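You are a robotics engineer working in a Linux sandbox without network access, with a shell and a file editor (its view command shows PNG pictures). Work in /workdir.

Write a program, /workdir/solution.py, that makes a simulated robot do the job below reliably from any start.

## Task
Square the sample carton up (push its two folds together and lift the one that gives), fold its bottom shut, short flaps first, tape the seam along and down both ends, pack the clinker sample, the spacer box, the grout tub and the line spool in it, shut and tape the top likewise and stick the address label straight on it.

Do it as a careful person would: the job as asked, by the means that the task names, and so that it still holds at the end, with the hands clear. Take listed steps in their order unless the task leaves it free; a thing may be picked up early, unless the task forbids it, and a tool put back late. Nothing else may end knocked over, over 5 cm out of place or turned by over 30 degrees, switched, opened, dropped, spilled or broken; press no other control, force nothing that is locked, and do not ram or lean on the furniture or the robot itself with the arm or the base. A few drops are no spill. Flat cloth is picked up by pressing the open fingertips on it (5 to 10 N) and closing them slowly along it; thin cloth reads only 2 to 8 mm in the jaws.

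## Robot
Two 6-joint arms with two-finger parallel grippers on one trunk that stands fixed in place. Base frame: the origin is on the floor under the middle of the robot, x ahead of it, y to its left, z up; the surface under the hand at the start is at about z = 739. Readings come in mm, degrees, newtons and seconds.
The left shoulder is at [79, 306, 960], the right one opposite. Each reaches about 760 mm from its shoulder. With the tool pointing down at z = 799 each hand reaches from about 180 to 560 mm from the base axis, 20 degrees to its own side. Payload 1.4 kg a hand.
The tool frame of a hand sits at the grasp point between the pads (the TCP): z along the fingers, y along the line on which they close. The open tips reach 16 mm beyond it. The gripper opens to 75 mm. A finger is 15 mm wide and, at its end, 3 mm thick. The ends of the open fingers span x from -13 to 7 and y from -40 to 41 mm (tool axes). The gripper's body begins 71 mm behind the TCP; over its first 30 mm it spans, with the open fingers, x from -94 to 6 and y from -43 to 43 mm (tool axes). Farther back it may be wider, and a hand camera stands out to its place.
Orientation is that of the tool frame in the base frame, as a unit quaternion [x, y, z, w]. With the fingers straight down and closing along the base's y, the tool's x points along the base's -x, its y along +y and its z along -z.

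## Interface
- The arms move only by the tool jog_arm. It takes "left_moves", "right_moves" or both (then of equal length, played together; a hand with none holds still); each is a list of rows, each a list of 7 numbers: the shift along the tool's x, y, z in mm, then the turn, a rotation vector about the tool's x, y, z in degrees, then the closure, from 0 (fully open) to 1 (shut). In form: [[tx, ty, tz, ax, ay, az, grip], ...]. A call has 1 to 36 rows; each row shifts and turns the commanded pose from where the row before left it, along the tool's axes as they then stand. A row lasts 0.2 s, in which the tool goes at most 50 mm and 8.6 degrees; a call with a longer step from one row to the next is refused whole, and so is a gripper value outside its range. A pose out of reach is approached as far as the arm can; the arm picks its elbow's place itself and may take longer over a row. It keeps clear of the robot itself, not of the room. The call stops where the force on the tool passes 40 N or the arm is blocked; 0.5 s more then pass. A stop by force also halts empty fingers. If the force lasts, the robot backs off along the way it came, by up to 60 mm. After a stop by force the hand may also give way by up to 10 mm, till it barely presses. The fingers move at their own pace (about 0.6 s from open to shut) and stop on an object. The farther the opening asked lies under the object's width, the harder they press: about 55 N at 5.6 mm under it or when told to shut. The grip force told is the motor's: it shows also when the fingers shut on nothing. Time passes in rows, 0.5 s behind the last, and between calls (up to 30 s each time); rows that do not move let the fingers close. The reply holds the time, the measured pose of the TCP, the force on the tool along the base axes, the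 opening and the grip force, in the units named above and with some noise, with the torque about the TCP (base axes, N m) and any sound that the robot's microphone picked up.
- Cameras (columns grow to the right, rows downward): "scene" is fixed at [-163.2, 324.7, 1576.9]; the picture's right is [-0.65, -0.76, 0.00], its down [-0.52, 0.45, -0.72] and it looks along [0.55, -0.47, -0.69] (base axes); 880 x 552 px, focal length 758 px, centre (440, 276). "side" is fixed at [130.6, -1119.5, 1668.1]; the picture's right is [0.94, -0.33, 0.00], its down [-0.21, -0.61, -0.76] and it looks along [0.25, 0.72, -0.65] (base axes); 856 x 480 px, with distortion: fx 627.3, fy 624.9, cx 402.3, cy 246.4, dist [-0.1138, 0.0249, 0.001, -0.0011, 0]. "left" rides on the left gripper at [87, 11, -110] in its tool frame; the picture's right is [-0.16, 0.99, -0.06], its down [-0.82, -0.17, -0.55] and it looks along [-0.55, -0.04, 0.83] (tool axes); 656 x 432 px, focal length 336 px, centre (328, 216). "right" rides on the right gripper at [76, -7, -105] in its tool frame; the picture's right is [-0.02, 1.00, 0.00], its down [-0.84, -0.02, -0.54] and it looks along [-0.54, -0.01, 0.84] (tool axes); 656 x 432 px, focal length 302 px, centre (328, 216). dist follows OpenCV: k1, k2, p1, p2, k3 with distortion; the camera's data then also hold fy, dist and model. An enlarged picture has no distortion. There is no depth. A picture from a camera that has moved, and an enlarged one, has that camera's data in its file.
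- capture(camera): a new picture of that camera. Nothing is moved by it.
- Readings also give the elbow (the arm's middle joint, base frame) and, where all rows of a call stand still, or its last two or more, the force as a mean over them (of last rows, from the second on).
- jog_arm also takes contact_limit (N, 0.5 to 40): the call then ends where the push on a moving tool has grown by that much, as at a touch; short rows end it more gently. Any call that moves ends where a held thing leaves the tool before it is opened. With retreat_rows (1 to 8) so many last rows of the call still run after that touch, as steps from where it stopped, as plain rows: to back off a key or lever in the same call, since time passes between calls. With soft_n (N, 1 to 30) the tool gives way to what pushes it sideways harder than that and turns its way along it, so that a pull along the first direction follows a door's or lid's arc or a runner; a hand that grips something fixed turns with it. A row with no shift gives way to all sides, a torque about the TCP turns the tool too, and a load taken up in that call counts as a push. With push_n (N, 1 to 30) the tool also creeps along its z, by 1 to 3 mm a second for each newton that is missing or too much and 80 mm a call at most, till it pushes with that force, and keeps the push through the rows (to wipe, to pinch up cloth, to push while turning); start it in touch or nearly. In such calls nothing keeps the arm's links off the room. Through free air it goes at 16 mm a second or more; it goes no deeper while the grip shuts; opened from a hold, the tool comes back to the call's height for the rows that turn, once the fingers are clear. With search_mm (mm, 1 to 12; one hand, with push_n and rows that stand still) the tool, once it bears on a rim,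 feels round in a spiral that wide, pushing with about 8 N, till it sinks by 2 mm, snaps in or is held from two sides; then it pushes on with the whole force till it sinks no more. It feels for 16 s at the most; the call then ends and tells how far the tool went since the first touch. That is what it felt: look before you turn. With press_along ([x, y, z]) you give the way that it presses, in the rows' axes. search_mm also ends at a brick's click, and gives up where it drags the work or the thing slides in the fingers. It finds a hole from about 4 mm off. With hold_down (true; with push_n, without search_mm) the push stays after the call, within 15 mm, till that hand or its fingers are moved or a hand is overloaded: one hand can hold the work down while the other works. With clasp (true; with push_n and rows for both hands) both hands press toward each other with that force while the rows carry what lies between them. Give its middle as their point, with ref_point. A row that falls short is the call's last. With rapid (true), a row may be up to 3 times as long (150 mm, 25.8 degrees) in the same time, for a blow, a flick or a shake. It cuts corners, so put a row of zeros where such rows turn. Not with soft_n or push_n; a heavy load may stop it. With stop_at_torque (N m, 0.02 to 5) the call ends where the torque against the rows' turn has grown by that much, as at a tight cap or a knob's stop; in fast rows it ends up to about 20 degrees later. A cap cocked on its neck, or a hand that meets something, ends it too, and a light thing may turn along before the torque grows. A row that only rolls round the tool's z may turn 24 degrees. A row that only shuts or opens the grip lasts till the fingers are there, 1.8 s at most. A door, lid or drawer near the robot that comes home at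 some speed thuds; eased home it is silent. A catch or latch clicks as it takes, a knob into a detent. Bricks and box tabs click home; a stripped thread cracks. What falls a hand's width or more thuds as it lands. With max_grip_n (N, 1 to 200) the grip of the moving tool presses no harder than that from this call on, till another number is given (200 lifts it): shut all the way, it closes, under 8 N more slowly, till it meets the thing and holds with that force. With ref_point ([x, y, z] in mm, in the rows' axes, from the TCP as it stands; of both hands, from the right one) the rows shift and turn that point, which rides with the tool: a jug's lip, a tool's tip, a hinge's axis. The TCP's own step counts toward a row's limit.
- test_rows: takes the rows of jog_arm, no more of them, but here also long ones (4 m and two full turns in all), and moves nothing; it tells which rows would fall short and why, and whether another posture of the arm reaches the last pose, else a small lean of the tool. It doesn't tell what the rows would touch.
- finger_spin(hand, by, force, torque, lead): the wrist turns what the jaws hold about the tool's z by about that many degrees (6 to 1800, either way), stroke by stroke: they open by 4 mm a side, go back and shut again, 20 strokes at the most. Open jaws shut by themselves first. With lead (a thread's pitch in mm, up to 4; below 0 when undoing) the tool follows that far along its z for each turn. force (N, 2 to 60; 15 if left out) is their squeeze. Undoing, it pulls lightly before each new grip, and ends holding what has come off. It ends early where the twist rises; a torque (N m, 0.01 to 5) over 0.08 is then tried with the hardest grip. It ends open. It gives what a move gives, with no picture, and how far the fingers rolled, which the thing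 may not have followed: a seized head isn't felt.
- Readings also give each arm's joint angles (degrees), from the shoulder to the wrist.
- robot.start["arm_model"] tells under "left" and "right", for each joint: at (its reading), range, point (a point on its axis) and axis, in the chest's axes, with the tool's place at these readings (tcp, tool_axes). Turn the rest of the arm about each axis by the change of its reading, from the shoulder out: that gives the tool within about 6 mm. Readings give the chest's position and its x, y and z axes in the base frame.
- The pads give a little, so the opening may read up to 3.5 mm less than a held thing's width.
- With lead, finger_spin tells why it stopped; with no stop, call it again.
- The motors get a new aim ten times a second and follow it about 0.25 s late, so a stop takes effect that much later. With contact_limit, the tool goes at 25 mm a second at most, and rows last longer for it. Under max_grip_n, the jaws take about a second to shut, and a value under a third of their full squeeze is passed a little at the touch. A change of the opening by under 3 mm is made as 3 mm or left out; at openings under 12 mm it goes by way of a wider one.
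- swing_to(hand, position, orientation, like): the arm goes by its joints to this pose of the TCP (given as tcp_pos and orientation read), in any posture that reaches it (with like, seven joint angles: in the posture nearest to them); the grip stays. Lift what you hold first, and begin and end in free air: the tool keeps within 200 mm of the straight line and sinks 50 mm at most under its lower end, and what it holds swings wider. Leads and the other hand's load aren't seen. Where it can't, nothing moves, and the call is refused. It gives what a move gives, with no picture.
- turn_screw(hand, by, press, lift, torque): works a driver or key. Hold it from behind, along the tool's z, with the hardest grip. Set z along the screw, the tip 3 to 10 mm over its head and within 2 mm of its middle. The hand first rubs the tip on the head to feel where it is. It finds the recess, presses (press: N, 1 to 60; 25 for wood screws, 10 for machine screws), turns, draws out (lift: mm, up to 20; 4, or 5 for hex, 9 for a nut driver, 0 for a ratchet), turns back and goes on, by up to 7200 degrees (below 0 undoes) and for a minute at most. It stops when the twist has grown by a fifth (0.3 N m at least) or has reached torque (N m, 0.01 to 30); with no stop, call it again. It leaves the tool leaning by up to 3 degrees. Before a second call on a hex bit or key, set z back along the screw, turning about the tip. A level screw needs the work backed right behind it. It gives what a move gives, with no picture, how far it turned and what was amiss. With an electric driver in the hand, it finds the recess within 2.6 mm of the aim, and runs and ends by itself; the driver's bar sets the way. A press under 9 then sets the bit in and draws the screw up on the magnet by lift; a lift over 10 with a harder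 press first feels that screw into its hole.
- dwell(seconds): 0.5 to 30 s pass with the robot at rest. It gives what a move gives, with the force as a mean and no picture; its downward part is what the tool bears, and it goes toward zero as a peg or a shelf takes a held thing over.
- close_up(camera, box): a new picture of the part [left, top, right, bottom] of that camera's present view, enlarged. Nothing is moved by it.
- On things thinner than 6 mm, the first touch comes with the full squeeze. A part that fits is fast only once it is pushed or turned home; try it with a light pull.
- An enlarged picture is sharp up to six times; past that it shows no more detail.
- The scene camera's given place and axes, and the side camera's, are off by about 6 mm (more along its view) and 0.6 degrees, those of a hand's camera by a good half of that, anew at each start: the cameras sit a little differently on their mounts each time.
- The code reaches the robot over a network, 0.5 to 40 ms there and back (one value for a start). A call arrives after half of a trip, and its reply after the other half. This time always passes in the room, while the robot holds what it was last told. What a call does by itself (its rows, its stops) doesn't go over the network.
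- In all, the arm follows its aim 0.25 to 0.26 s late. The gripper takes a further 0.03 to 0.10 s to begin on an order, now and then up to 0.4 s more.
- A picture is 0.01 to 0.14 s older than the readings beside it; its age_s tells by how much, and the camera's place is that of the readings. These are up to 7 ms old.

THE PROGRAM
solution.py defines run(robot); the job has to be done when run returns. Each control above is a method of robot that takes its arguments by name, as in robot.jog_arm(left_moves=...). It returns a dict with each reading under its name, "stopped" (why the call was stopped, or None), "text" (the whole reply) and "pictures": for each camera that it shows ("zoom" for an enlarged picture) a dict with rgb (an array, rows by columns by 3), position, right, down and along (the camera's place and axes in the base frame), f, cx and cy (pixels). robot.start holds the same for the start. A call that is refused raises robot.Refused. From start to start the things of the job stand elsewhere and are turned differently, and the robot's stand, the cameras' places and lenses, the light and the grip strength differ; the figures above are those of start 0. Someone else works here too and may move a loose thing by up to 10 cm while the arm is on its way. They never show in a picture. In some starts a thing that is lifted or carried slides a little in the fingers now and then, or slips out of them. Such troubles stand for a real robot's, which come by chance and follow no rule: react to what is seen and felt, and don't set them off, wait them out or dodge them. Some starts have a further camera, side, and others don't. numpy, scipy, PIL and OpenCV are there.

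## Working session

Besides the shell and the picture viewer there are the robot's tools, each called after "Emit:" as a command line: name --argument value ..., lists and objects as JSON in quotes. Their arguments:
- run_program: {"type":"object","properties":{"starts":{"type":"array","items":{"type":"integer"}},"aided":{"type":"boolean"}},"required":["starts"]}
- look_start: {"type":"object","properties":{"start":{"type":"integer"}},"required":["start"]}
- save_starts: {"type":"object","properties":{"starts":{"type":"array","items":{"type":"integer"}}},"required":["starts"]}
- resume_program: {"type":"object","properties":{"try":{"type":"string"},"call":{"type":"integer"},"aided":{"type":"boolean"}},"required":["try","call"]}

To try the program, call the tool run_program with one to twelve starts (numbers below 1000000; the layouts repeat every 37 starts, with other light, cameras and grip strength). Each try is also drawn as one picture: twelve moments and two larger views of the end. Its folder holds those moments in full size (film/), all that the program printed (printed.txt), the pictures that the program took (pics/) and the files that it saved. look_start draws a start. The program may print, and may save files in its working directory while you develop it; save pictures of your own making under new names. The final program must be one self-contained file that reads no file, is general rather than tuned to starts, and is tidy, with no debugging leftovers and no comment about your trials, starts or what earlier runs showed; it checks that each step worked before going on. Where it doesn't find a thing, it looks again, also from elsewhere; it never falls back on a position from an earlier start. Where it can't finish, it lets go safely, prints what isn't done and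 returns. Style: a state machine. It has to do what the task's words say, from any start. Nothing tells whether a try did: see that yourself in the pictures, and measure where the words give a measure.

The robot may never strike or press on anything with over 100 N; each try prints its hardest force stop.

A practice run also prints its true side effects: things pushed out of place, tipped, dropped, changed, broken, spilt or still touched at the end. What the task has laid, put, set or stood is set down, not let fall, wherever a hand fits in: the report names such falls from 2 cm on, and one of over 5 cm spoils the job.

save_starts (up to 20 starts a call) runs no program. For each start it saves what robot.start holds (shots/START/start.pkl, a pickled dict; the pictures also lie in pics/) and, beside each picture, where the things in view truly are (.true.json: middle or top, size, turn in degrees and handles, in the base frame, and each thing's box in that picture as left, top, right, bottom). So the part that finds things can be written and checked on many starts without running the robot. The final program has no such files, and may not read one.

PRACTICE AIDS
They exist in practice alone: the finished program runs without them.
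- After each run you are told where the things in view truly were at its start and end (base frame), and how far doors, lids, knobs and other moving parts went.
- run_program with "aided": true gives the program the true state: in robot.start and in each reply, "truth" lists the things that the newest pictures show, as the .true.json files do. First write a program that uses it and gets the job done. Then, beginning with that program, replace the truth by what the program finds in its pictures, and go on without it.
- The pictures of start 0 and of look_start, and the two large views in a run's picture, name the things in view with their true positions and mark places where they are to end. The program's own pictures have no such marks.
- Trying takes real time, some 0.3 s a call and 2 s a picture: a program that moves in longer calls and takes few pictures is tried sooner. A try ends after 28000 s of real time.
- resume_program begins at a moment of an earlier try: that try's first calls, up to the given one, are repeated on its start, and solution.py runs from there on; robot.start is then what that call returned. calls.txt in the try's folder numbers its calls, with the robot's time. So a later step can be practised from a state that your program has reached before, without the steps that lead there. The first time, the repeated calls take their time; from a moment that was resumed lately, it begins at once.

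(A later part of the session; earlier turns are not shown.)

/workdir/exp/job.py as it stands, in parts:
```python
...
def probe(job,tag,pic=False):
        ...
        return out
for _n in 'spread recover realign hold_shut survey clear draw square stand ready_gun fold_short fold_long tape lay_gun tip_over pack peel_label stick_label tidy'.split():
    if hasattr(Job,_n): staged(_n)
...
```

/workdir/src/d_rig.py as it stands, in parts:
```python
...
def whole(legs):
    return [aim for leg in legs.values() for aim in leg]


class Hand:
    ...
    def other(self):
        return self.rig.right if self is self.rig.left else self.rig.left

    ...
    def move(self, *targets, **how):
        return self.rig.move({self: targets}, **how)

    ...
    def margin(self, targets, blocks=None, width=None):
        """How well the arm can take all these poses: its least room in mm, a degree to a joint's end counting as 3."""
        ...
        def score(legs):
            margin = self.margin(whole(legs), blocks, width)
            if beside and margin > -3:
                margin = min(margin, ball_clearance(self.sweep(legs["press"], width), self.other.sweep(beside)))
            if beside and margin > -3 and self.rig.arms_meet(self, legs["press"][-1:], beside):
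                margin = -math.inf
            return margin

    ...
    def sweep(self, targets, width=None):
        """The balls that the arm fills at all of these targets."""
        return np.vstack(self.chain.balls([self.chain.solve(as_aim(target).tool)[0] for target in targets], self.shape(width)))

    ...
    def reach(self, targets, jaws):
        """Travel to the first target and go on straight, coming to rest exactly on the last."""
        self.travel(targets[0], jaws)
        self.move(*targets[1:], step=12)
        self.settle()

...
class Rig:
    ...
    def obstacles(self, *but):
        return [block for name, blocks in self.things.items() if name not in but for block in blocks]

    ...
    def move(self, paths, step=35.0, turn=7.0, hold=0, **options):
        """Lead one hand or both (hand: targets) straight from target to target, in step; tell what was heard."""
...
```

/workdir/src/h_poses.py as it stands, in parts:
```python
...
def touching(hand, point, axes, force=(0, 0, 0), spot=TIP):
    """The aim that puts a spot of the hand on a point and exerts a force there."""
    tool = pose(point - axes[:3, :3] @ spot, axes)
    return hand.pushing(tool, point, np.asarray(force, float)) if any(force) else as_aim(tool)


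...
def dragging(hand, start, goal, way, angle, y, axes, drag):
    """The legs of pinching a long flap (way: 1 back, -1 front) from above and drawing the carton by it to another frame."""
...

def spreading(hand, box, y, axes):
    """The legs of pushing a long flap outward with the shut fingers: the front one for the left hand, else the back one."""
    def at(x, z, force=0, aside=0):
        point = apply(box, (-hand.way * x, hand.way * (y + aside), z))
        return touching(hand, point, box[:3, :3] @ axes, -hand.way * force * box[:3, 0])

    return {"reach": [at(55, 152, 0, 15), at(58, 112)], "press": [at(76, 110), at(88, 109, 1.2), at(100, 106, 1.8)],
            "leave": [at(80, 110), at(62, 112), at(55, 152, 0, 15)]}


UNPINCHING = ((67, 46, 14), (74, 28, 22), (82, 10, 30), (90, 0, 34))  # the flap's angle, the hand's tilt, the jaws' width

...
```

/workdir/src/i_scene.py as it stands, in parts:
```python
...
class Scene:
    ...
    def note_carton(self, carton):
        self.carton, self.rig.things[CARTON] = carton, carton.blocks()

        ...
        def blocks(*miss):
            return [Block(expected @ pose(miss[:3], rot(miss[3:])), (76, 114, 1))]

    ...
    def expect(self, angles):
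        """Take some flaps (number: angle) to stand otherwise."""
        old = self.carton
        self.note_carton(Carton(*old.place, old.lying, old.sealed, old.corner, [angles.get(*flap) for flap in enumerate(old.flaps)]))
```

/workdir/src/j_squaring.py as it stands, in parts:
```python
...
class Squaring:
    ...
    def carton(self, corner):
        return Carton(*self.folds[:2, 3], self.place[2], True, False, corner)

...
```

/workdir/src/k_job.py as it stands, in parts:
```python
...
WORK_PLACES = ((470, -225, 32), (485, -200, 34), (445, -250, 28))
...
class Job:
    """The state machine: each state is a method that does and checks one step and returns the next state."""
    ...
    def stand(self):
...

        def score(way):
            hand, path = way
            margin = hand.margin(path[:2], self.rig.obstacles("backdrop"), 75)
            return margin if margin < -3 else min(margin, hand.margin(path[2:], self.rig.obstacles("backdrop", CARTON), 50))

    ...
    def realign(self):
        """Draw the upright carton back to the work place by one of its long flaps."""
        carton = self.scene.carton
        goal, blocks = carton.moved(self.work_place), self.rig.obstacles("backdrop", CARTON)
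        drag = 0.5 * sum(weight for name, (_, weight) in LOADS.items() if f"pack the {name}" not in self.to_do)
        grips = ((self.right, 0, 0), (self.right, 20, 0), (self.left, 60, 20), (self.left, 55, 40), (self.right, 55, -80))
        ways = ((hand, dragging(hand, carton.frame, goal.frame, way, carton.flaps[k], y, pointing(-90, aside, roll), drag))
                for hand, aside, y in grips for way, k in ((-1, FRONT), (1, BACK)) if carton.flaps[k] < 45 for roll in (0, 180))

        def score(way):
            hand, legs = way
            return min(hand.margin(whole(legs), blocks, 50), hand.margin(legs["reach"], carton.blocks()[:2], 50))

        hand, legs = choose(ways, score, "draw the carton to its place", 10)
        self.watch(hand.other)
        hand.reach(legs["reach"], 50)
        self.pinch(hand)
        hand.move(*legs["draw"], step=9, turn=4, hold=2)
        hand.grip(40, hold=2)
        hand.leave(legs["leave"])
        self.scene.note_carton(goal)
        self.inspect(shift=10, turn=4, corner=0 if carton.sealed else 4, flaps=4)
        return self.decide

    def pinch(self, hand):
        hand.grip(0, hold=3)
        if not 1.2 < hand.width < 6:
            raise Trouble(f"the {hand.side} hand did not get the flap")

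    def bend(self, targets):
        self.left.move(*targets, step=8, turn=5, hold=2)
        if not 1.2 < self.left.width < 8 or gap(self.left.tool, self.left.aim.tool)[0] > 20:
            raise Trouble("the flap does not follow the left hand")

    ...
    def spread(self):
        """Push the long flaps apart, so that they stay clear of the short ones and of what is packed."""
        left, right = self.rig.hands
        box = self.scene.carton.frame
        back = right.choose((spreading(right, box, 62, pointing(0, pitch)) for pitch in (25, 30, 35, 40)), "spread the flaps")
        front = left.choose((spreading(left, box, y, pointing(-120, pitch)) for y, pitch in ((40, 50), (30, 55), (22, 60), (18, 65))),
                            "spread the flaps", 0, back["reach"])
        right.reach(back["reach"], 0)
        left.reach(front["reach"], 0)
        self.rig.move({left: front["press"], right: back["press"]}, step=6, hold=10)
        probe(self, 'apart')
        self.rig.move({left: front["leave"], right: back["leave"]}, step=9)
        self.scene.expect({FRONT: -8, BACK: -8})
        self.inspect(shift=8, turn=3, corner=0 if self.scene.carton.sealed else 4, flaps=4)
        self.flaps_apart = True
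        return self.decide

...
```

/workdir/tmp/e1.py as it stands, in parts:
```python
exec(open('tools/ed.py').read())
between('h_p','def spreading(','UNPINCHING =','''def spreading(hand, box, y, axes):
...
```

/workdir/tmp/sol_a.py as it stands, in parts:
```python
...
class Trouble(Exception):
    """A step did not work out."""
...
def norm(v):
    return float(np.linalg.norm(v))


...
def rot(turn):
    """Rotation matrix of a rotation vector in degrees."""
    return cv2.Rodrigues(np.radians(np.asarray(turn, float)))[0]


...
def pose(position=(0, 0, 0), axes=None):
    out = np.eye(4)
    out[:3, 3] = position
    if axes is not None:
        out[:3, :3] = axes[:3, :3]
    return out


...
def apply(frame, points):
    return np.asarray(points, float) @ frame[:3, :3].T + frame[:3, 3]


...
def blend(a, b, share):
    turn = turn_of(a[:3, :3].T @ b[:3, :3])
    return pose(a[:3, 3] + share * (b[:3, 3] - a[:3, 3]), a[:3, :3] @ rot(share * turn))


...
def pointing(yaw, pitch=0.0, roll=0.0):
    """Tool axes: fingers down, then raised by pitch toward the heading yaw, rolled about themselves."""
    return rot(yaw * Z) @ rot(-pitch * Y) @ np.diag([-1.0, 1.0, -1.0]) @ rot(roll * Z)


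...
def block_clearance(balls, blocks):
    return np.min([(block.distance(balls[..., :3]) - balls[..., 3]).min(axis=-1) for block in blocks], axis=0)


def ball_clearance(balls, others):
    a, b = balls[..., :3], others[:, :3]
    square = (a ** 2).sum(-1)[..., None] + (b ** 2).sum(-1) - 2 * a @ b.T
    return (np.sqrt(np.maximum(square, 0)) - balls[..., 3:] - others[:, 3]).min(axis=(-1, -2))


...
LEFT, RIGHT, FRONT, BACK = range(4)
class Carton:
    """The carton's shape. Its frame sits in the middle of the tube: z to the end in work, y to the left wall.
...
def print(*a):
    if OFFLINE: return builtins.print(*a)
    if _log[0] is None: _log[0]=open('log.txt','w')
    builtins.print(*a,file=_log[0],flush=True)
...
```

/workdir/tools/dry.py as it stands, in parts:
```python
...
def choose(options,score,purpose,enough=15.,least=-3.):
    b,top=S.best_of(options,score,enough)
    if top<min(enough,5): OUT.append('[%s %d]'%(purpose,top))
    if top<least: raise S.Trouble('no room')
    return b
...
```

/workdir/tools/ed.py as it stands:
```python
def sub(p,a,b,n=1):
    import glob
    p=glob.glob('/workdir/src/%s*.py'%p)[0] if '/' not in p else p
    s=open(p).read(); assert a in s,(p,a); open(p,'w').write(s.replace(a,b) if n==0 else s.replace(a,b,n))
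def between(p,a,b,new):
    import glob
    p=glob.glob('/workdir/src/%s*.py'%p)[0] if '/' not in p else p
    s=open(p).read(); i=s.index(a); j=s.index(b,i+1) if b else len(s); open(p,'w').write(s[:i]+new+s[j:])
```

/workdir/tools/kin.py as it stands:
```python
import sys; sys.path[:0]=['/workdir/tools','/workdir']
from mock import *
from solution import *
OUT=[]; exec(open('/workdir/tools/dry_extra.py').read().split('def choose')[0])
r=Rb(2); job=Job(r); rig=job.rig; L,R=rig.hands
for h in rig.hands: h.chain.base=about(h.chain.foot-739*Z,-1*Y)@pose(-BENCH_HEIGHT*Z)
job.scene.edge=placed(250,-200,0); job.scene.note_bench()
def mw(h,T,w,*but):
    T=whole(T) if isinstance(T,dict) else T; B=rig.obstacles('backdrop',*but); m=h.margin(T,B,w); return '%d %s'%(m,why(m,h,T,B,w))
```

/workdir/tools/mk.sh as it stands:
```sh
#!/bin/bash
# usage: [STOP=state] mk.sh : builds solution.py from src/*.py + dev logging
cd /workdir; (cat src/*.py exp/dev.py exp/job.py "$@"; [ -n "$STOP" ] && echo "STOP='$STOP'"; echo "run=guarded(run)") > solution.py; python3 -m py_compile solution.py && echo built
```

Emit:
run_program --starts '[0,2,7,8,9,10]' --aided true

```text
start 0: the program ran to its end; ended at 675 s after 598 calls; force stops 0; side effects: none; picture: runs/088_start0/film.png
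truly, at the start (base frame, mm): sample carton middle [371.0, -266.0, 741.0], turned -67.0 degrees; clinker sample middle [297.0, 3.0, 752.0], turned -118.0 degrees; sample carton inside top [330.0, -283.0, 823.0], turned -67.0 degrees; spacer box middle [438.0, -25.0, 756.0], turned 131.0 degrees; grout tub middle [436.0, 98.0, 757.0], turned 67.0 degrees; line spool middle [345.0, 128.0, 758.0], turned 23.0 degrees; address label middle [547.0, 17.0, 815.0], turned -89.0 degrees; sample carton left bottom flap middle [279.0, -272.0, 748.0], turned to 0.0 degrees (shut 90.0, open 0.0); sample carton front bottom flap middle [287.0, -301.0, 741.0], turned to 0.0 degrees (shut 90.0, open 0.0); sample carton left wall middle [359.0, -238.0, 748.0], turned to 2.0 degrees (shut 90.0, open 0.0); sample carton left top flap middle [440.0, -205.0, 748.0], turned to 0.0 degrees (shut 90.0, open 0.0); sample carton front top flap middle [455.0, -231.0, 741.0], turned to 0.0 degrees (shut 90.0, open 0.0); sample carton back bottom flap middle [348.0, -449.0, 751.0], turned to 0.0 degrees (shut 90.0, open 0.0); sample carton back wall middle [432.0, -414.0, 751.0], turned to 178.0 degrees (shut 90.0, open 0.0); sample carton right bottom flap middle [363.0, -475.0, 744.0], turned to -0.0 degrees (shut 90.0, open 0.0); crayon pack middle [484.0, 227.0, 750.0], turned -27.0 degrees
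truly, at the end (base frame, mm): sample carton middle [373.0, -282.0, 871.0], turned -64.0 degrees; clinker sample middle [297.0, 3.0, 752.0], turned -118.0 degrees; sample carton inside top [447.0, -247.0, 915.0], turned -64.0 degrees; spacer box middle [438.0, -25.0, 756.0], turned 131.0 degrees; grout tub middle [436.0, 98.0, 757.0], turned 67.0 degrees; line spool middle [345.0, 128.0, 758.0], turned 23.0 degrees; address label middle [547.0, 17.0, 815.0], turned -89.0 degrees; sample carton front bottom flap middle [373.0, -282.0, 962.0], turned to 0.0 degrees (shut 90.0, open 0.0); sample carton front top flap middle [374.0, -282.0, 780.0], turned to 1.8 degrees (shut 90.0, open 0.0); sample carton right bottom flap middle [498.0, -353.0, 958.0], turned to -0.0 degrees (shut 90.0, open 0.0); sample carton right wall middle [498.0, -353.0, 871.0], turned to 85.6 degrees (shut 90.0, open 0.0); crayon pack middle [484.0, 227.0, 750.0], turned -27.0 degrees; sample carton right top flap middle [498.0, -353.0, 783.0], turned to 0.0 degrees (shut 90.0, open 0.0); red tape gun middle [449.0, -687.0, 768.0], turned 30.0 degrees; sample carton left bottom flap middle [401.0, -152.0, 958.0], turned to 0.0 degrees (shut 90.0, open 0.0); sample carton left wall middle [401.0, -152.0, 871.0], turned to 85.6 degrees (shut 90.0, open 0.0)
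truly, parts that move: sample carton left bottom flap turns from 90 (shut) to 0 (open) degrees: 0 at the start, 0 to 0 on the way, 0 at the end; sample carton front bottom flap turns from 90 (shut) to 0 (open) degrees: 0 at the start, 0 to 0 on the way, 0 at the end; sample carton left wall turns from 90 (shut) to 0 (open) degrees: 2 at the start, 2 to 135 on the way, 85.6 at the end; sample carton left top flap turns from 90 (shut) to 0 (open) degrees: 0 at the start, 0 to 0 on the way, 0 at the end; sample carton front top flap turns from 90 (shut) to 0 (open) degrees: 0 at the start, 0 to 1.8 on the way, 1.8 at the end; sample carton back bottom flap turns from 90 (shut) to 0 (open) degrees: 0 at the start, -6.5 to 15.2 on the way, 1.2 at the end; sample carton back wall turns from 90 (shut) to 0 (open) degrees: 178 at the start, 45 to 178 on the way, 94.4 at the end; sample carton right bottom flap turns from 90 (shut) to 0 (open) degrees: -0 at the start, -0 to -0 on the way, -0 at the end

start 2: the program ran to its end; ended at 423 s after 442 calls; force stops 0; side effects: none; picture: runs/088_start2/film.png
truly, at the start (base frame, mm): sample carton middle [464.0, -227.0, 736.0], turned -54.0 degrees; clinker sample middle [412.0, -7.0, 747.0], turned -177.0 degrees; sample carton inside top [428.0, -253.0, 818.0], turned -54.0 degrees; spacer box middle [496.0, 95.0, 751.0], turned -67.0 degrees; grout tub middle [356.0, 69.0, 754.0], turned 119.0 degrees; line spool middle [510.0, -17.0, 753.0], turned 60.0 degrees; address label middle [612.0, 21.0, 809.0], turned -78.0 degrees; sample carton left bottom flap middle [375.0, -254.0, 743.0], turned to 0.0 degrees (shut 90.0, open 0.0); sample carton front bottom flap middle [390.0, -281.0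, 736.0], turned to 0.0 degrees (shut 90.0, open 0.0); sample carton left wall middle [446.0, -203.0, 743.0], turned to 2.0 degrees (shut 90.0, open 0.0); sample carton left top flap middle [517.0, -151.0, 743.0], turned to 0.0 degrees (shut 90.0, open 0.0); sample carton back bottom flap middle [484.0, -410.0, 746.0], turned to 0.0 degrees (shut 90.0, open 0.0); sample carton front top flap middle [538.0, -173.0, 736.0], turned to 0.0 degrees (shut 90.0, open 0.0); sample carton back wall middle [558.0, -356.0, 746.0], turned to 178.0 degrees (shut 90.0, open 0.0); sample carton right bottom flap middle [505.0, -432.0, 739.0], turned to -0.0 degrees (shut 90.0, open 0.0); sample carton back top flap middle [632.0, -303.0, 746.0], turned to 0.0 degrees (shut 90.0, open 0.0)
truly, at the end (base frame, mm): sample carton middle [385.0, -283.0, 866.0], turned -62.0 degrees; clinker sample middle [412.0, -7.0, 747.0], turned -177.0 degrees; sample carton inside top [457.0, -245.0, 910.0], turned -62.0 degrees; spacer box middle [496.0, 95.0, 751.0], turned -67.0 degrees; grout tub middle [356.0, 69.0, 754.0], turned 119.0 degrees; line spool middle [509.0, -14.0, 753.0], turned 61.0 degrees; address label middle [612.0, 21.0, 809.0], turned -78.0 degrees; sample carton front bottom flap middle [385.0, -283.0, 957.0], turned to 0.1 degrees (shut 90.0, open 0.0); sample carton front top flap middle [386.0, -283.0, 774.0], turned to 1.4 degrees (shut 90.0, open 0.0); sample carton right bottom flap middle [511.0, -347.0, 953.0], turned to -0.7 degrees (shut 90.0, open 0.0); sample carton right wall middle [511.0, -346.0, 866.0], turned to 87.4 degrees (shut 90.0, open 0.0); sample carton right top flap middle [511.0, -346.0, 778.0], turned to -0.0 degrees (shut 90.0, open 0.0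); crayon pack middle [550.0, 256.0, 745.0], turned -22.0 degrees; sample carton left bottom flap middle [406.0, -149.0, 953.0], turned to 0.0 degrees (shut 90.0, open 0.0); sample carton left wall middle [406.0, -149.0, 866.0], turned to 87.4 degrees (shut 90.0, open 0.0); sample carton back bottom flap middle [532.0, -212.0, 957.0], turned to 0.8 degrees (shut 90.0, open 0.0)
truly, parts that move: sample carton left bottom flap turns from 90 (shut) to 0 (open) degrees: 0 at the start, 0 to 0 on the way, 0 at the end; sample carton front bottom flap turns from 90 (shut) to 0 (open) degrees: 0 at the start, 0 to 0.1 on the way, 0.1 at the end; sample carton left wall turns from 90 (shut) to 0 (open) degrees: 2 at the start, 2 to 135 on the way, 87.4 at the end; sample carton left top flap turns from 90 (shut) to 0 (open) degrees: 0 at the start, 0 to 0.1 on the way, 0.1 at the end; sample carton back bottom flap turns from 90 (shut) to 0 (open) degrees: 0 at the start, -12.4 to 10.5 on the way, 0.8 at the end; sample carton front top flap turns from 90 (shut) to 0 (open) degrees: 0 at the start, 0 to 1.4 on the way, 1.4 at the end; sample carton back wall turns from 90 (shut) to 0 (open) degrees: 178 at the start, 45 to 178 on the way, 92.6 at the end; sample carton right bottom flap turns from 90 (shut) to 0 (open) degrees: -0 at the start, -0.7 to -0 on the way, -0.7 at the end

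start 7: the program ran to its end; ended at 360 s after 289 calls; force stops 0; side effects: none; picture: runs/088_start7/film.png
truly, at the start (base frame, mm): sample carton middle [446.0, -208.0, 750.0], turned -85.0 degrees; clinker sample middle [425.0, -16.0, 761.0], turned 24.0 degrees; sample carton inside top [402.0, -211.0, 832.0], turned -85.0 degrees; spacer box middle [412.0, 145.0, 766.0], turned -28.0 degrees; grout tub middle [379.0, 54.0, 769.0], turned 20.0 degrees; line spool middle [340.0, 284.0, 765.0], turned 153.0 degrees; address label middle [592.0, 49.0, 823.0], turned -83.0 degrees; sample carton left bottom flap middle [357.0, -185.0, 757.0], turned to 0.0 degrees (shut 90.0, open 0.0); sample carton front bottom flap middle [355.0, -215.0, 750.0], turned to 0.0 degrees (shut 90.0, open 0.0); sample carton left wall middle [444.0, -178.0, 757.0], turned to 2.0 degrees (shut 90.0, open 0.0); sample carton back bottom flap middle [368.0, -374.0, 760.0], turned to 0.0 degrees (shut 90.0, open 0.0); sample carton right bottom flap middle [374.0, -404.0, 753.0], turned to -0.0 degrees (shut 90.0, open 0.0); sample carton back wall middle [459.0, -367.0, 760.0], turned to 178.0 degrees (shut 90.0, open 0.0); sample carton left top flap middle [531.0, -171.0, 757.0], turned to 0.0 degrees (shut 90.0, open 0.0); sample carton front top flap middle [537.0, -200.0, 750.0], turned to 0.0 degrees (shut 90.0, open 0.0); sample carton right wall middle [461.0, -397.0, 753.0], turned to 2.0 degrees (shut 90.0, open 0.0)
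truly, at the end (base frame, mm): sample carton middle [382.0, -269.0, 880.0], turned -62.0 degrees; clinker sample middle [471.0, 32.0, 761.0], turned -120.0 degrees; sample carton inside top [454.0, -230.0, 924.0], turned -62.0 degrees; spacer box middle [412.0, 145.0, 766.0], turned -28.0 degrees; grout tub middle [379.0, 54.0, 769.0], turned 20.0 degrees; line spool middle [340.0, 284.0, 765.0], turned 153.0 degrees; address label middle [592.0, 49.0, 823.0], turned -83.0 degrees; sample carton front bottom flap middle [382.0, -269.0, 971.0], turned to 0.0 degrees (shut 90.0, open 0.0); sample carton right bottom flap middle [512.0, -341.0, 967.0], turned to -0.0 degrees (shut 90.0, open 0.0); sample carton left bottom flap middle [406.0, -144.0, 967.0], turned to 0.0 degrees (shut 90.0, open 0.0); sample carton back bottom flap middle [536.0, -216.0, 971.0], turned to 0.9 degrees (shut 90.0, open 0.0); sample carton right wall middle [512.0, -341.0, 880.0], turned to 80.5 degrees (shut 90.0, open 0.0); sample carton left wall middle [406.0, -144.0, 880.0], turned to 80.5 degrees (shut 90.0, open 0.0); sample carton front top flap middle [383.0, -269.0, 788.0], turned to 1.7 degrees (shut 90.0, open 0.0); sample carton back wall middle [536.0, -215.0, 880.0], turned to 99.5 degrees (shut 90.0, open 0.0); sample carton right top flap middle [512.0, -341.0, 792.0], turned to 0.0 degrees (shut 90.0, open 0.0)
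truly, parts that move: sample carton left bottom flap turns from 90 (shut) to 0 (open) degrees: 0 at the start, 0 to 0 on the way, 0 at the end; sample carton front bottom flap turns from 90 (shut) to 0 (open) degrees: 0 at the start, 0 to 0 on the way, 0 at the end; sample carton left wall turns from 90 (shut) to 0 (open) degrees: 2 at the start, 2 to 135 on the way, 80.5 at the end; sample carton back bottom flap turns from 90 (shut) to 0 (open) degrees: 0 at the start, -6.6 to 8.4 on the way, 0.9 at the end; sample carton right bottom flap turns from 90 (shut) to 0 (open) degrees: -0 at the start, -0 to -0 on the way, -0 at the end; sample carton back wall turns from 90 (shut) to 0 (open) degrees: 178 at the start, 45 to 178 on the way, 99.5 at the end; sample carton left top flap turns from 90 (shut) to 0 (open) degrees: 0 at the start, 0 to 0 on the way, 0 at the end; sample carton front top flap turns from 90 (shut) to 0 (open) degrees: 0 at the start, 0 to 1.7 on the way, 1.7 at the end

start 8: the program ran to its end; ended at 413 s after 328 calls; force stops 0; side effects: none; picture: runs/088_start8/film.png
truly, at the start (base frame, mm): sample carton middle [491.0, -177.0, 750.0], turned -91.0 degrees; clinker sample middle [323.0, 209.0, 760.0], turned -66.0 degrees; sample carton inside top [446.0, -176.0, 831.0], turned -91.0 degrees; spacer box middle [331.0, 61.0, 765.0], turned 113.0 degrees; grout tub middle [419.0, 5.0, 767.0], turned -176.0 degrees; line spool middle [427.0, 152.0, 765.0], turned -72.0 degrees; address label middle [567.0, 73.0, 823.0], turned -70.0 degrees; sample carton left bottom flap middle [404.0, -145.0, 756.0], turned to 0.0 degrees (shut 90.0, open 0.0); sample carton front bottom flap middle [399.0, -175.0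, 750.0], turned to 0.0 degrees (shut 90.0, open 0.0); sample carton left wall middle [491.0, -146.0, 756.0], turned to 2.0 degrees (shut 90.0, open 0.0); sample carton back bottom flap middle [397.0, -335.0, 759.0], turned to 0.0 degrees (shut 90.0, open 0.0); sample carton right bottom flap middle [400.0, -365.0, 753.0], turned to -0.0 degrees (shut 90.0, open 0.0); sample carton back wall middle [488.0, -336.0, 759.0], turned to 178.0 degrees (shut 90.0, open 0.0); sample carton right wall middle [488.0, -367.0, 753.0], turned to 2.0 degrees (shut 90.0, open 0.0); sample carton left top flap middle [579.0, -148.0, 756.0], turned to 0.0 degrees (shut 90.0, open 0.0); sample carton front top flap middle [582.0, -178.0, 750.0], turned to 0.0 degrees (shut 90.0, open 0.0)
truly, at the end (base frame, mm): sample carton middle [424.0, -289.0, 879.0], turned -30.0 degrees; clinker sample middle [323.0, 209.0, 760.0], turned -66.0 degrees; sample carton inside top [465.0, -218.0, 924.0], turned -30.0 degrees; spacer box middle [331.0, 61.0, 765.0], turned 113.0 degrees; grout tub middle [401.0, 82.0, 767.0], turned 49.0 degrees; line spool middle [427.0, 152.0, 765.0], turned -72.0 degrees; address label middle [567.0, 73.0, 823.0], turned -70.0 degrees; sample carton front bottom flap middle [424.0, -290.0, 971.0], turned to -1.4 degrees (shut 90.0, open 0.0); sample carton left bottom flap middle [389.0, -179.0, 967.0], turned to -1.5 degrees (shut 90.0, open 0.0); sample carton left wall middle [389.0, -180.0, 879.0], turned to 69.8 degrees (shut 90.0, open 0.0); sample carton front top flap middle [425.0, -289.0, 788.0], turned to 0.9 degrees (shut 90.0, open 0.0); sample carton right bottom flap middle [583.0, -291.0, 967.0], turned to -0.0 degrees (shut 90.0, open 0.0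); sample carton back bottom flap middle [549.0, -181.0, 971.0], turned to -1.4 degrees (shut 90.0, open 0.0); sample carton left top flap middle [390.0, -181.0, 792.0], turned to 1.3 degrees (shut 90.0, open 0.0); sample carton right wall middle [583.0, -291.0, 879.0], turned to 69.8 degrees (shut 90.0, open 0.0); sample carton back wall middle [548.0, -182.0, 879.0], turned to 110.2 degrees (shut 90.0, open 0.0)
truly, parts that move: sample carton left bottom flap turns from 90 (shut) to 0 (open) degrees: 0 at the start, -3.2 to 0 on the way, -1.5 at the end; sample carton front bottom flap turns from 90 (shut) to 0 (open) degrees: 0 at the start, -2.4 to 0.1 on the way, -1.4 at the end; sample carton left wall turns from 90 (shut) to 0 (open) degrees: 2 at the start, 2 to 135 on the way, 69.8 at the end; sample carton back bottom flap turns from 90 (shut) to 0 (open) degrees: 0 at the start, -8 to 6 on the way, -1.4 at the end; sample carton right bottom flap turns from 90 (shut) to 0 (open) degrees: -0 at the start, -0 to -0 on the way, -0 at the end; sample carton back wall turns from 90 (shut) to 0 (open) degrees: 178 at the start, 45 to 178 on the way, 110.2 at the end; sample carton right wall turns from 90 (shut) to 0 (open) degrees: 2 at the start, 2 to 135 on the way, 69.8 at the end; sample carton left top flap turns from 90 (shut) to 0 (open) degrees: 0 at the start, 0 to 1.3 on the way, 1.3 at the end

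start 9: the program ran to its end; ended at 854 s after 766 calls; force stops 0; side effects: none; picture: runs/088_start9/film.png
truly, at the start (base frame, mm): sample carton middle [509.0, -81.0, 732.0], turned -82.0 degrees; clinker sample middle [296.0, 51.0, 744.0], turned -109.0 degrees; sample carton inside top [464.0, -86.0, 814.0], turned -82.0 degrees; spacer box middle [412.0, 55.0, 747.0], turned 90.0 degrees; grout tub middle [392.0, 218.0, 750.0], turned -121.0 degrees; line spool middle [292.0, 308.0, 748.0], turned -2.0 degrees; address label middle [529.0, 172.0, 806.0], turned -83.0 degrees; label feeder middle [555.0, 175.0, 768.0], turned -83.0 degrees; crayon pack middle [464.0, 387.0, 742.0], turned -23.0 degrees; sample carton left bottom flap middle [418.0, -62.0, 739.0], turned to 0.0 degrees (shut 90.0, open 0.0); sample carton front bottom flap middle [418.0, -93.0, 732.0], turned to 0.0 degrees (shut 90.0, open 0.0); sample carton back bottom flap middle [439.0, -251.0, 742.0], turned to 0.0 degrees (shut 90.0, open 0.0); sample carton right bottom flap middle [447.0, -280.0, 735.0], turned to -0.0 degrees (shut 90.0, open 0.0); sample carton left wall middle [505.0, -51.0, 739.0], turned to 2.0 degrees (shut 90.0, open 0.0); sample carton back wall middle [530.0, -239.0, 742.0], turned to 178.0 degrees (shut 90.0, open 0.0); sample carton right wall middle [534.0, -269.0, 735.0], turned to 2.0 degrees (shut 90.0, open 0.0)
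truly, at the end (base frame, mm): sample carton middle [395.0, -252.0, 862.0], turned -58.0 degrees; clinker sample middle [276.0, 46.0, 744.0], turned -90.0 degrees; sample carton inside top [465.0, -209.0, 907.0], turned -58.0 degrees; spacer box middle [285.0, -76.0, 747.0], turned -147.0 degrees; grout tub middle [392.0, 218.0, 750.0], turned -121.0 degrees; line spool middle [292.0, 308.0, 748.0], turned -2.0 degrees; address label middle [529.0, 172.0, 806.0], turned -83.0 degrees; sample carton front bottom flap middle [395.0, -251.0, 954.0], turned to 0.3 degrees (shut 90.0, open 0.0); sample carton left bottom flap middle [413.0, -126.0, 950.0], turned to 0.0 degrees (shut 90.0, open 0.0); sample carton right bottom flap middle [530.0, -317.0, 950.0], turned to -0.0 degrees (shut 90.0, open 0.0); sample carton front top flap middle [396.0, -251.0, 771.0], turned to 1.0 degrees (shut 90.0, open 0.0); sample carton right wall middle [530.0, -317.0, 862.0], turned to 79.4 degrees (shut 90.0, open 0.0); sample carton left wall middle [413.0, -126.0, 862.0], turned to 79.4 degrees (shut 90.0, open 0.0); sample carton back bottom flap middle [547.0, -192.0, 954.0], turned to 0.9 degrees (shut 90.0, open 0.0); sample carton back wall middle [547.0, -192.0, 862.0], turned to 100.6 degrees (shut 90.0, open 0.0); sample carton right top flap middle [530.0, -317.0, 775.0], turned to -0.0 degrees (shut 90.0, open 0.0)
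truly, parts that move: sample carton left bottom flap turns from 90 (shut) to 0 (open) degrees: 0 at the start, 0 to 0 on the way, 0 at the end; sample carton front bottom flap turns from 90 (shut) to 0 (open) degrees: 0 at the start, 0 to 0.3 on the way, 0.3 at the end; sample carton back bottom flap turns from 90 (shut) to 0 (open) degrees: 0 at the start, -9.1 to 7.7 on the way, 0.9 at the end; sample carton right bottom flap turns from 90 (shut) to 0 (open) degrees: -0 at the start, -0 to -0 on the way, -0 at the end; sample carton left wall turns from 90 (shut) to 0 (open) degrees: 2 at the start, 2 to 135 on the way, 79.4 at the end; sample carton back wall turns from 90 (shut) to 0 (open) degrees: 178 at the start, 45 to 178 on the way, 100.6 at the end; sample carton right wall turns from 90 (shut) to 0 (open) degrees: 2 at the start, 2 to 135 on the way, 79.4 at the end; sample carton left top flap turns from 90 (shut) to 0 (open) degrees: 0 at the start, 0 to 0.9 on the way, 0.9 at the end

start 10: the program ran to its end; ended at 405 s after 319 calls; force stops 0; side effects: none; picture: runs/088_start10/film.png
truly, at the start (base frame, mm): sample carton middle [472.0, -97.0, 751.0], turned -98.0 degrees; clinker sample middle [367.0, 250.0, 763.0], turned -42.0 degrees; sample carton inside top [428.0, -92.0, 833.0], turned -98.0 degrees; spacer box middle [301.0, 75.0, 766.0], turned 179.0 degrees; grout tub middle [533.0, 246.0, 770.0], turned 175.0 degrees; line spool middle [276.0, 165.0, 768.0], turned 136.0 degrees; address label middle [497.0, 136.0, 825.0], turned -85.0 degrees; sample carton left bottom flap middle [390.0, -56.0, 758.0], turned to 0.0 degrees (shut 90.0, open 0.0); sample carton front bottom flap middle [382.0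, -85.0, 751.0], turned to 0.0 degrees (shut 90.0, open 0.0); sample carton back bottom flap middle [361.0, -244.0, 761.0], turned to 0.0 degrees (shut 90.0, open 0.0); sample carton left wall middle [476.0, -67.0, 758.0], turned to 2.0 degrees (shut 90.0, open 0.0); sample carton right bottom flap middle [361.0, -274.0, 754.0], turned to -0.0 degrees (shut 90.0, open 0.0); label feeder middle [523.0, 138.0, 787.0], turned -85.0 degrees; sample carton back wall middle [451.0, -256.0, 761.0], turned to 178.0 degrees (shut 90.0, open 0.0); crayon pack middle [472.0, 350.0, 761.0], turned 11.0 degrees; sample carton right wall middle [447.0, -286.0, 754.0], turned to 2.0 degrees (shut 90.0, open 0.0)
truly, at the end (base frame, mm): sample carton middle [392.0, -281.0, 881.0], turned -32.0 degrees; clinker sample middle [367.0, 250.0, 763.0], turned -42.0 degrees; sample carton inside top [435.0, -212.0, 926.0], turned -32.0 degrees; spacer box middle [301.0, 75.0, 766.0], turned 179.0 degrees; grout tub middle [533.0, 246.0, 770.0], turned 175.0 degrees; line spool middle [276.0, 165.0, 768.0], turned 136.0 degrees; address label middle [497.0, 136.0, 825.0], turned -85.0 degrees; sample carton front bottom flap middle [392.0, -282.0, 972.0], turned to -1.3 degrees (shut 90.0, open 0.0); sample carton left bottom flap middle [354.0, -162.0, 969.0], turned to 1.2 degrees (shut 90.0, open 0.0); sample carton left wall middle [353.0, -161.0, 881.0], turned to 78.9 degrees (shut 90.0, open 0.0); sample carton right bottom flap middle [542.0, -281.0, 969.0], turned to -0.0 degrees (shut 90.0, open 0.0); sample carton front top flap middle [392.0, -281.0, 790.0], turned to 0.5 degrees (shut 90.0, open 0.0); sample carton back bottom flap middle [504.0, -160.0, 972.0], turned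 to -1.5 degrees (shut 90.0, open 0.0); sample carton right wall middle [542.0, -281.0, 881.0], turned to 78.9 degrees (shut 90.0, open 0.0); sample carton left top flap middle [353.0, -161.0, 794.0], turned to 0.0 degrees (shut 90.0, open 0.0); sample carton back wall middle [503.0, -161.0, 881.0], turned to 101.1 degrees (shut 90.0, open 0.0)
truly, parts that move: sample carton left bottom flap turns from 90 (shut) to 0 (open) degrees: 0 at the start, 0 to 1.2 on the way, 1.2 at the end; sample carton front bottom flap turns from 90 (shut) to 0 (open) degrees: 0 at the start, -1.3 to 0.1 on the way, -1.3 at the end; sample carton back bottom flap turns from 90 (shut) to 0 (open) degrees: 0 at the start, -11.8 to 6.6 on the way, -1.5 at the end; sample carton left wall turns from 90 (shut) to 0 (open) degrees: 2 at the start, 2 to 135 on the way, 78.9 at the end; sample carton right bottom flap turns from 90 (shut) to 0 (open) degrees: -0 at the start, -0 to -0 on the way, -0 at the end; sample carton back wall turns from 90 (shut) to 0 (open) degrees: 178 at the start, 45 to 178 on the way, 101.1 at the end; sample carton right wall turns from 90 (shut) to 0 (open) degrees: 2 at the start, 2 to 135 on the way, 78.9 at the end; sample carton right top flap turns from 90 (shut) to 0 (open) degrees: -0 at the start, -0 to -0 on the way, -0 at the end
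```

```bash
cd /workdir && for s in 7 8 10; do echo == $s; sed -n '/STAND/,$p' runs/088_start$s/log.txt | head -22 | cut -c1-260; done
```

```text
== 7
251 STAND
  268 light d(0 -1 -4)(-1 0 0) W87 F 0 -0 0 -7 R(80 41 98)f(0 0 0)w15.0 
  290 track (450 -241 28) W81 (-1 0 3 -1) q0.47 | true d(0 0 1)(0 0 0) W80 F 0 -0 0 1
290 REALIGN
    best, top = best_of(options, score, enough)
                ~~~~~~~^^^^^^^^^^^^^^^^^^^^^^^^
  File "solution.py", line 25, in best_of
    for option in options:
                  ^^^^^^^
  File "solution.py", line 2092, in <genexpr>
    ways = ((hand, dragging(hand, carton.frame, goal.frame, way, carton.flaps[k], y, pointing(-90, aside, roll), drag))
                   ~~~~~~~~^^^^^^^^^^^^^^^^^^^^^^^^^^^^^^^^^^^^^^^^^^^^^^^^^^^^^^^^^^^^^^^^^^^^^^^^^^^^^^^^^^^^^^^^^^^
TypeError: dragging() takes 5 positional arguments but 8 were given

== 8
259 STAND
  276 light d(0 -2 0)(0 0 0) W87 F 0 -0 0 -8 R(84 41 93)f(0 0 0)w8.4 
  300 track (472 -220 33) W83 (0 0 -1 1) q0.50 | true d(0 0 1)(0 0 0) W82 F 0 -0 0 1
300 SPREAD
  315 apart d(2 -22 1)(0 0 27) W70 F -3 -0 -2 -3 L(-76 90 109)f(1 1 1)w0.0 R(75 -81 110)f(-2 2 0)w0.0 
  329 track (471 -222 59) W86 (-1 -1 -4 5) q0.36 | true d(-6 -21 1)(0 0 1) W70 F -2 -0 -1 -1
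329 REALIGN
    best, top = best_of(options, score, enough)
                ~~~~~~~^^^^^^^^^^^^^^^^^^^^^^^^
  File "solution.py", line 25, in best_of
    for option in options:
                  ^^^^^^^
  File "solution.py", line 2092, in <genexpr>
    ways = ((hand, dragging(hand, carton.frame, goal.frame, way, carton.flaps[k], y, pointing(-90, aside, roll), drag))
                   ~~~~~~~~^^^^^^^^^^^^^^^^^^^^^^^^^^^^^^^^^^^^^^^^^^^^^^^^^^^^^^^^^^^^^^^^^^^^^^^^^^^^^^^^^^^^^^^^^^^
TypeError: dragging() takes 5 positional arguments but 8 were given

== 10
249 STAND
  266 light d(-1 -2 1)(-1 0 0) W86 F 1 -0 0 -12 R(89 -7 90)f(1 0 0)w4.6 
  290 track (468 -217 31) W82 (1 -2 2 0) q0.48 | true d(0 0 1)(0 0 0) W81 F 1 -0 0 1
290 SPREAD
  306 apart d(-15 9 1)(0 0 27) W79 F 1 -0 -1 -2 L(-78 65 103)f(-1 -2 0)w0.0 R(78 -121 111)f(0 0 0)w0.0 
  320 track (450 -217 58) W79 (2 -1 -4 -2) q0.47 | true d(0 0 1)(0 0 0) W79 F 1 -0 -1 -2
320 REALIGN
    best, top = best_of(options, score, enough)
                ~~~~~~~^^^^^^^^^^^^^^^^^^^^^^^^
  File "solution.py", line 25, in best_of
    for option in options:
                  ^^^^^^^
  File "solution.py", line 2092, in <genexpr>
    ways = ((hand, dragging(hand, carton.frame, goal.frame, way, carton.flaps[k], y, pointing(-90, aside, roll), drag))
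                   ~~~~~~~~^^^^^^^^^^^^^^^^^^^^^^^^^^^^^^^^^^^^^^^^^^^^^^^^^^^^^^^^^^^^^^^^^^^^^^^^^^^^^^^^^^^^^^^^^^^
TypeError: dragging() takes 5 positional arguments but 8 were given
```

```bash
cd /workdir && grep -n "dragging" src/*.py; cat > tools/sp.py <<'EOF'
exec(open('/workdir/tools/kin.py').read())
P=builtins.print
C=[Carton(*W,False,s) for W in WORK_PLACES for s in (False,True)]
Q=[]
for y,lp in ((10,56),(10,62),(20,60),(20,65)):
  LS=[L.sweep(whole(spreading(L,c.frame,y,pointing(-120,lp))),0) for c in C]
  for yaw,p,roll in itertools.product((0,15,30,45,60),(25,30,35,40,45),range(-180,180,30)):
    M=[]
    for c,ls in zip(C,LS):
        r=spreading(R,c.frame,-y,pointing(yaw,p,roll))
        m=R.margin(whole(r),rig.obstacles('backdrop'),0)
        if m<0: M=[(-1,-1,-1)]; break
        b=R.sweep(whole(r),0)
        M.append((m,ball_clearance(b,ls),block_clearance(b,c.blocks()[:3])))
    M=np.min(M,0).astype(int)
    if M[2]>8: Q.append((M[1],M[0],M[2],y,lp,yaw,p,roll))
Q.sort(reverse=True)
for q in Q[:12]: P(*q)
EOF
python3 tools/sp.py
```

```text
src/h_poses.py:58:def dragging(hand, start, goal, way, angle, y, axes, drag):
src/j_squaring.py:65:def dragging(hand, start, goal, spot, pitch):
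src/j_squaring.py:107:            best = {hand: best_of((dragging(hand, start, self.place, (x, y), pitch)
src/k_job.py:316:        ways = ((hand, dragging(hand, carton.frame, goal.frame, way, carton.flaps[k], y, pointing(-90, aside, roll), drag))
24 28 9 20 65 45 40 -180
23 20 13 20 65 45 35 -180
23 5 21 20 65 45 30 -180
22 28 9 20 60 45 40 -180
22 20 13 20 60 45 35 -180
21 5 21 20 60 45 30 -180
12 49 9 20 65 30 40 30
11 42 9 10 62 30 40 30
9 49 9 20 60 30 40 30
9 16 21 20 65 30 35 30
8 16 21 20 60 30 35 30
6 36 23 20 60 30 35 0
```

```bash
cd /workdir && python3 - <<'EOF'
exec(open('tools/ed.py').read())
sub('h_p','def dragging(','def towing(')
sub('k_j','dragging(hand, carton.frame','towing(hand, carton.frame')
between('h_p','def spreading(','UNPINCHING =','''def spreading(hand, box, axes):
    """The legs of pushing a long flap outward with the shut fingers: the back one for the left hand, else the front one."""
    def at(x, z, force=0, aside=0):
        point = apply(box, (hand.way * x, 15 + hand.way * aside, z))
        return touching(hand, point, box[:3, :3] @ axes, hand.way * force * box[:3, 0])

    return {"reach": [at(58, 152, 0, 15), at(58, 112)], "press": [at(72, 110), at(84, 109, 1.2), at(98, 106, 1.8)],
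            "leave": [at(78, 110), at(62, 112), at(60, 152, 0, 15)]}


''')
EOF
tools/mk.sh; cat > tools/sp.py <<'EOF'
exec(open('/workdir/tools/kin.py').read())
P=builtins.print
C=[Carton(*W,False,s) for W in WORK_PLACES for s in (False,True)]
G={}
for h,opts in ((L,itertools.product((-75,-90),(50,56,62,68),(0,180))),(R,itertools.product((-90,90),(0,10,20,30),(0,180)))):
  G[h]=[]
  for o in opts:
    T=[whole(spreading(h,c.frame,pointing(*o))) for c in C]
    m=[int(h.margin(t,rig.obstacles('backdrop'),0)) for t in T]
    if max(m)>0: P(h.side,o,m,int(block_clearance(h.sweep(T[1],0),C[1].blocks()[:2])))
    if min(m)>0: G[h].append((o,[h.sweep(t,0) for t in T]))
for (a,A),(b,B) in itertools.product(G[L],G[R]): P(a,b,int(min(map(ball_clearance,A,B))))
EOF
python3 tools/sp.py
```

```text
built
left (-75, 50, 0) [-119, 55, -105, 75, -124, 37] 28
left (-75, 56, 0) [54, 103, 74, 118, 36, 92] 24
left (-75, 62, 0) [103, 133, 117, 133, 92, 127] 18
left (-75, 68, 0) [137, 118, 148, 118, 127, 118] 9
left (-90, 50, 0) [-122, 40, -114, 62, -128, 13] 34
left (-90, 56, 0) [38, 93, 59, 107, 10, 78] 27
left (-90, 62, 0) [92, 127, 106, 133, 78, 116] 17
left (-90, 68, 0) [127, 118, 138, 118, 116, 118] 7
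right (-90, 0, 0) [-107, 34, -111, 27, -104, 41] 56
right (-90, 0, 180) [-103, 26, -105, 29, -101, 31] 38
right (-90, 10, 0) [-101, 50, -104, 44, 2, 56] 74
right (-90, 10, 180) [6, 40, 1, 42, 9, 46] 24
right (-90, 20, 0) [10, 64, 3, 59, 14, 68] 64
right (-90, 20, 180) [21, 54, 16, 55, 21, 61] 8
right (-90, 30, 0) [24, 77, 18, 72, 25, 77] 51
right (-90, 30, 180) [34, 67, 30, 67, 31, 76] -6
right (90, 0, 0) [-103, 26, -105, 29, -101, 31] 38
right (90, 0, 180) [-107, 34, -111, 27, -104, 41] 56
right (90, 10, 0) [-110, 10, -113, 14, -107, 13] 52
right (90, 10, 180) [-115, 15, -120, 7, -109, 25] 38
right (90, 20, 180) [-123, -101, -134, -104, -116, 7] 21
(-75, 56, 0) (-90, 10, 180) -17
(-75, 56, 0) (-90, 20, 0) 9
(-75, 56, 0) (-90, 20, 180) -25
(-75, 56, 0) (-90, 30, 0) -9
(-75, 56, 0) (-90, 30, 180) -39
(-75, 62, 0) (-90, 10, 180) -16
(-75, 62, 0) (-90, 20, 0) 17
(-75, 62, 0) (-90, 20, 180) -28
(-75, 62, 0) (-90, 30, 0) -6
(-75, 62, 0) (-90, 30, 180) -35
(-75, 68, 0) (-90, 10, 180) -14
(-75, 68, 0) (-90, 20, 0) 18
(-75, 68, 0) (-90, 20, 180) -24
(-75, 68, 0) (-90, 30, 0) 1
(-75, 68, 0) (-90, 30, 180) -33
(-90, 56, 0) (-90, 10, 180) -11
(-90, 56, 0) (-90, 20, 0) 18
(-90, 56, 0) (-90, 20, 180) -3
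(-90, 56, 0) (-90, 30, 0) -4
(-90, 56, 0) (-90, 30, 180) -4
(-90, 62, 0) (-90, 10, 180) -10
(-90, 62, 0) (-90, 20, 0) 30
(-90, 62, 0) (-90, 20, 180) -3
(-90, 62, 0) (-90, 30, 0) 2
(-90, 62, 0) (-90, 30, 180) -3
(-90, 68, 0) (-90, 10, 180) -5
(-90, 68, 0) (-90, 20, 0) 34
(-90, 68, 0) (-90, 20, 180) -9
(-90, 68, 0) (-90, 30, 0) 11
(-90, 68, 0) (-90, 30, 180) -3
```

```bash
cd /workdir && python3 - <<'EOF'
exec(open('tools/ed.py').read())
between('h_p','def towing(','UNPINCHING =','''def pinching(hand, box, way, angle, y, aside, up=0, force=(0, 0, 0)):
    """The aim at which a hand, leaning aside, has a long flap (way: 1 back, -1 front) from above."""
    flap = box @ pose((80 * way, 0, 50.5), rot(-angle * way * Y))
    return touching(hand, apply(flap, (2 * way, y, 54 + up)), flap[:3, :3] @ pointing(-90, aside), force)


def towing(hand, start, goal, drag, *grip):
    """The legs of drawing the carton by a long flap from one frame to another."""
    def at(box, *more):
        return pinching(hand, box, *grip, *more)

    way = (at(goal).tool - at(start).tool)[:3, 3]
    return {"reach": [at(start, 46), at(start)],
            "draw": [*(at(blend(start, goal, share), 0, drag * way / max(norm(way), 8)) for share in (0.5, 1)), at(goal)],
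            "leave": [at(goal, 46)]}


def spreading(hand, box, y, aside):
    """The legs of bending a long flap outward: the back one for the left hand, the front one for the right."""
    def at(angle, up=0, force=0):
        return pinching(hand, box, hand.way, angle, y, aside, up, hand.way * force * box[:3, 0])

    return {"reach": [at(0, 46), at(0)], "press": [at(-10, 0, 1.5), at(-22, 0, 2.5)], "ease": [at(-8)], "leave": [at(-8, 46)]}


''')
EOF
tools/mk.sh; cat > tools/sp.py <<'EOF'
exec(open('/workdir/tools/kin.py').read())
P=builtins.print
C=[Carton(*W,False,s) for W in WORK_PLACES for s in (False,True)]
G={}
for h,opts in ((L,((20,55),(20,60),(10,64),(40,55))),(R,itertools.product((0,-20),(0,10,20,30)))):
  G[h]=[]
  for o in opts:
    T=[whole(spreading(h,c.frame,*o)) for c in C]
    m=[int(h.margin(t,rig.obstacles('backdrop'),40)) for t in T]
    if max(m)>0: P(h.side,o,m,int(block_clearance(h.sweep(T[1],40),C[1].blocks()[:2])))
    if min(m)>0: G[h].append((o,[h.sweep(t,40) for t in T]))
for (a,A),(b,B) in itertools.product(G[L],G[R]): P(a,b,int(min(map(ball_clearance,A,B))),end='; ')
EOF
python3 tools/sp.py
```

```text
built
left (20, 55) [-114, 55, -116, 74, -120, 33] 25
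left (20, 60) [30, 97, 52, 110, -101, 82] 17
left (10, 64) [54, 107, 71, 120, 32, 93] 15
left (40, 55) [11, 92, 38, 106, -114, 77] 12
right (0, 0) [-104, 40, -107, 35, -102, 46] 45
right (0, 10) [2, 57, -101, 52, 7, 60] 62
right (0, 20) [18, 71, 12, 66, 20, 72] 56
right (0, 30) [31, 83, 26, 79, 30, 82] 40
right (-20, 0) [-106, 37, -109, 32, -103, 44] 32
right (-20, 10) [1, 56, -101, 51, 7, 61] 46
right (-20, 20) [20, 73, 14, 68, 23, 75] 55
right (-20, 30) [36, 88, 31, 84, 36, 88] 33
(10, 64) (0, 20) 54; (10, 64) (0, 30) 40; (10, 64) (-20, 20) 66; (10, 64) (-20, 30) 48; 
```

```bash
cd /workdir && cat > tmp/e1.py <<'EOF'
exec(open('tools/ed.py').read())
between('k_j','        grips = ((self.right, 0, 0), (self.right, 20','        def score(way):\n            hand, legs','''        grips = ((self.right, 0, 0), (self.right, 0, 20), (self.right, -20, 35), (self.left, 20, 60), (self.right, -80, 55))
        ways = ((hand, towing(hand, carton.frame, goal.frame, drag, way, carton.flaps[k], *grip))
                for hand, *grip in grips for way, k in ((-1, FRONT), (1, BACK)) if carton.flaps[k] < 45)

''')
between('k_j','        """Push the long flaps apart','        self.scene.expect({FRONT: -8','''        """Bend the long flaps apart, so that they stay clear of the short ones and of what is packed."""
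        left, right = self.rig.hands
        box = self.scene.carton.frame
        front = right.choose((spreading(right, box, -10, aside) for aside in (10, 20, 30)), "spread the flaps", 40)
        back = left.choose((spreading(left, box, *grip) for grip in ((20, 60), (10, 64), (10, 68))), "spread the flaps", 40)
        right.reach(front["reach"], 40)
        left.reach(back["reach"], 40)
        self.pinch(left, right)
        self.rig.move({left: back["press"], right: front["press"]}, step=6, turn=4, hold=10)
        probe(self, 'apart')
        self.rig.move({left: back["ease"], right: front["ease"]}, step=8, hold=1)
        left.jaws = right.jaws = 30
        self.rig.move({left: back["ease"], right: front["ease"]}, hold=2)
        self.rig.move({left: back["leave"], right: front["leave"]}, step=12)
''')
between('k_j','    def pinch(','    def bend(','''    def pinch(self, *hands):
        for hand in hands:
            hand.jaws = 0
        self.rig.move({hand: [hand.aim] for hand in hands}, hold=3, max_grip_n=200.0)
        if not all(1.2 < hand.width < 6 for hand in hands):
            raise Trouble("the fingers did not get the flap")

''')
sub('exp/job.py',"'spread recover","'spread recover")
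EOF
python3 tmp/e1.py; STOP=fold_long tools/mk.sh && timeout 550 python3 -u tools/dry.py 0 2 2>&1 | tail -8
cat > tools/ra.py <<'EOF'
exec(open('/workdir/tools/kin.py').read())
rs=np.random.default_rng(0); n=collections.Counter()
class Stop(Exception): pass
def w(h): raise Stop(h.other.side)
job.watch=w
for i in range(200):
    W=WORK_PLACES[i%3]; d=rs.uniform(-1,1,3)*(70,70,20); job.work_place=W; job.scene.note_carton(Carton(*(W+d),False,bool(i%2)))
    try: Job.realign.__wrapped__(job)
    except Stop as e: n[str(e)]+=1
    except Trouble: builtins.print(W,d.round(),i%2)
builtins.print(n)
EOF
python3 tools/ra.py; python3 -m pyflakes --version; cat src/*.py | grep -oE '^(def|class) \w+|^[A-Z_]+ =' | sort | uniq -d
```

```text
built
0 n113 13s W2 (54 26 -23) sq 0/35/-24 0/16/-24
2 n131 16s W0 (-19 7 -16) L:spo sq 0/35/0 0/16/-36
Counter({'right': 177, 'left': 23})
python3.13: No module named pyflakes
```

```bash
cd /workdir && tools/mk.sh
```

```text
built
```

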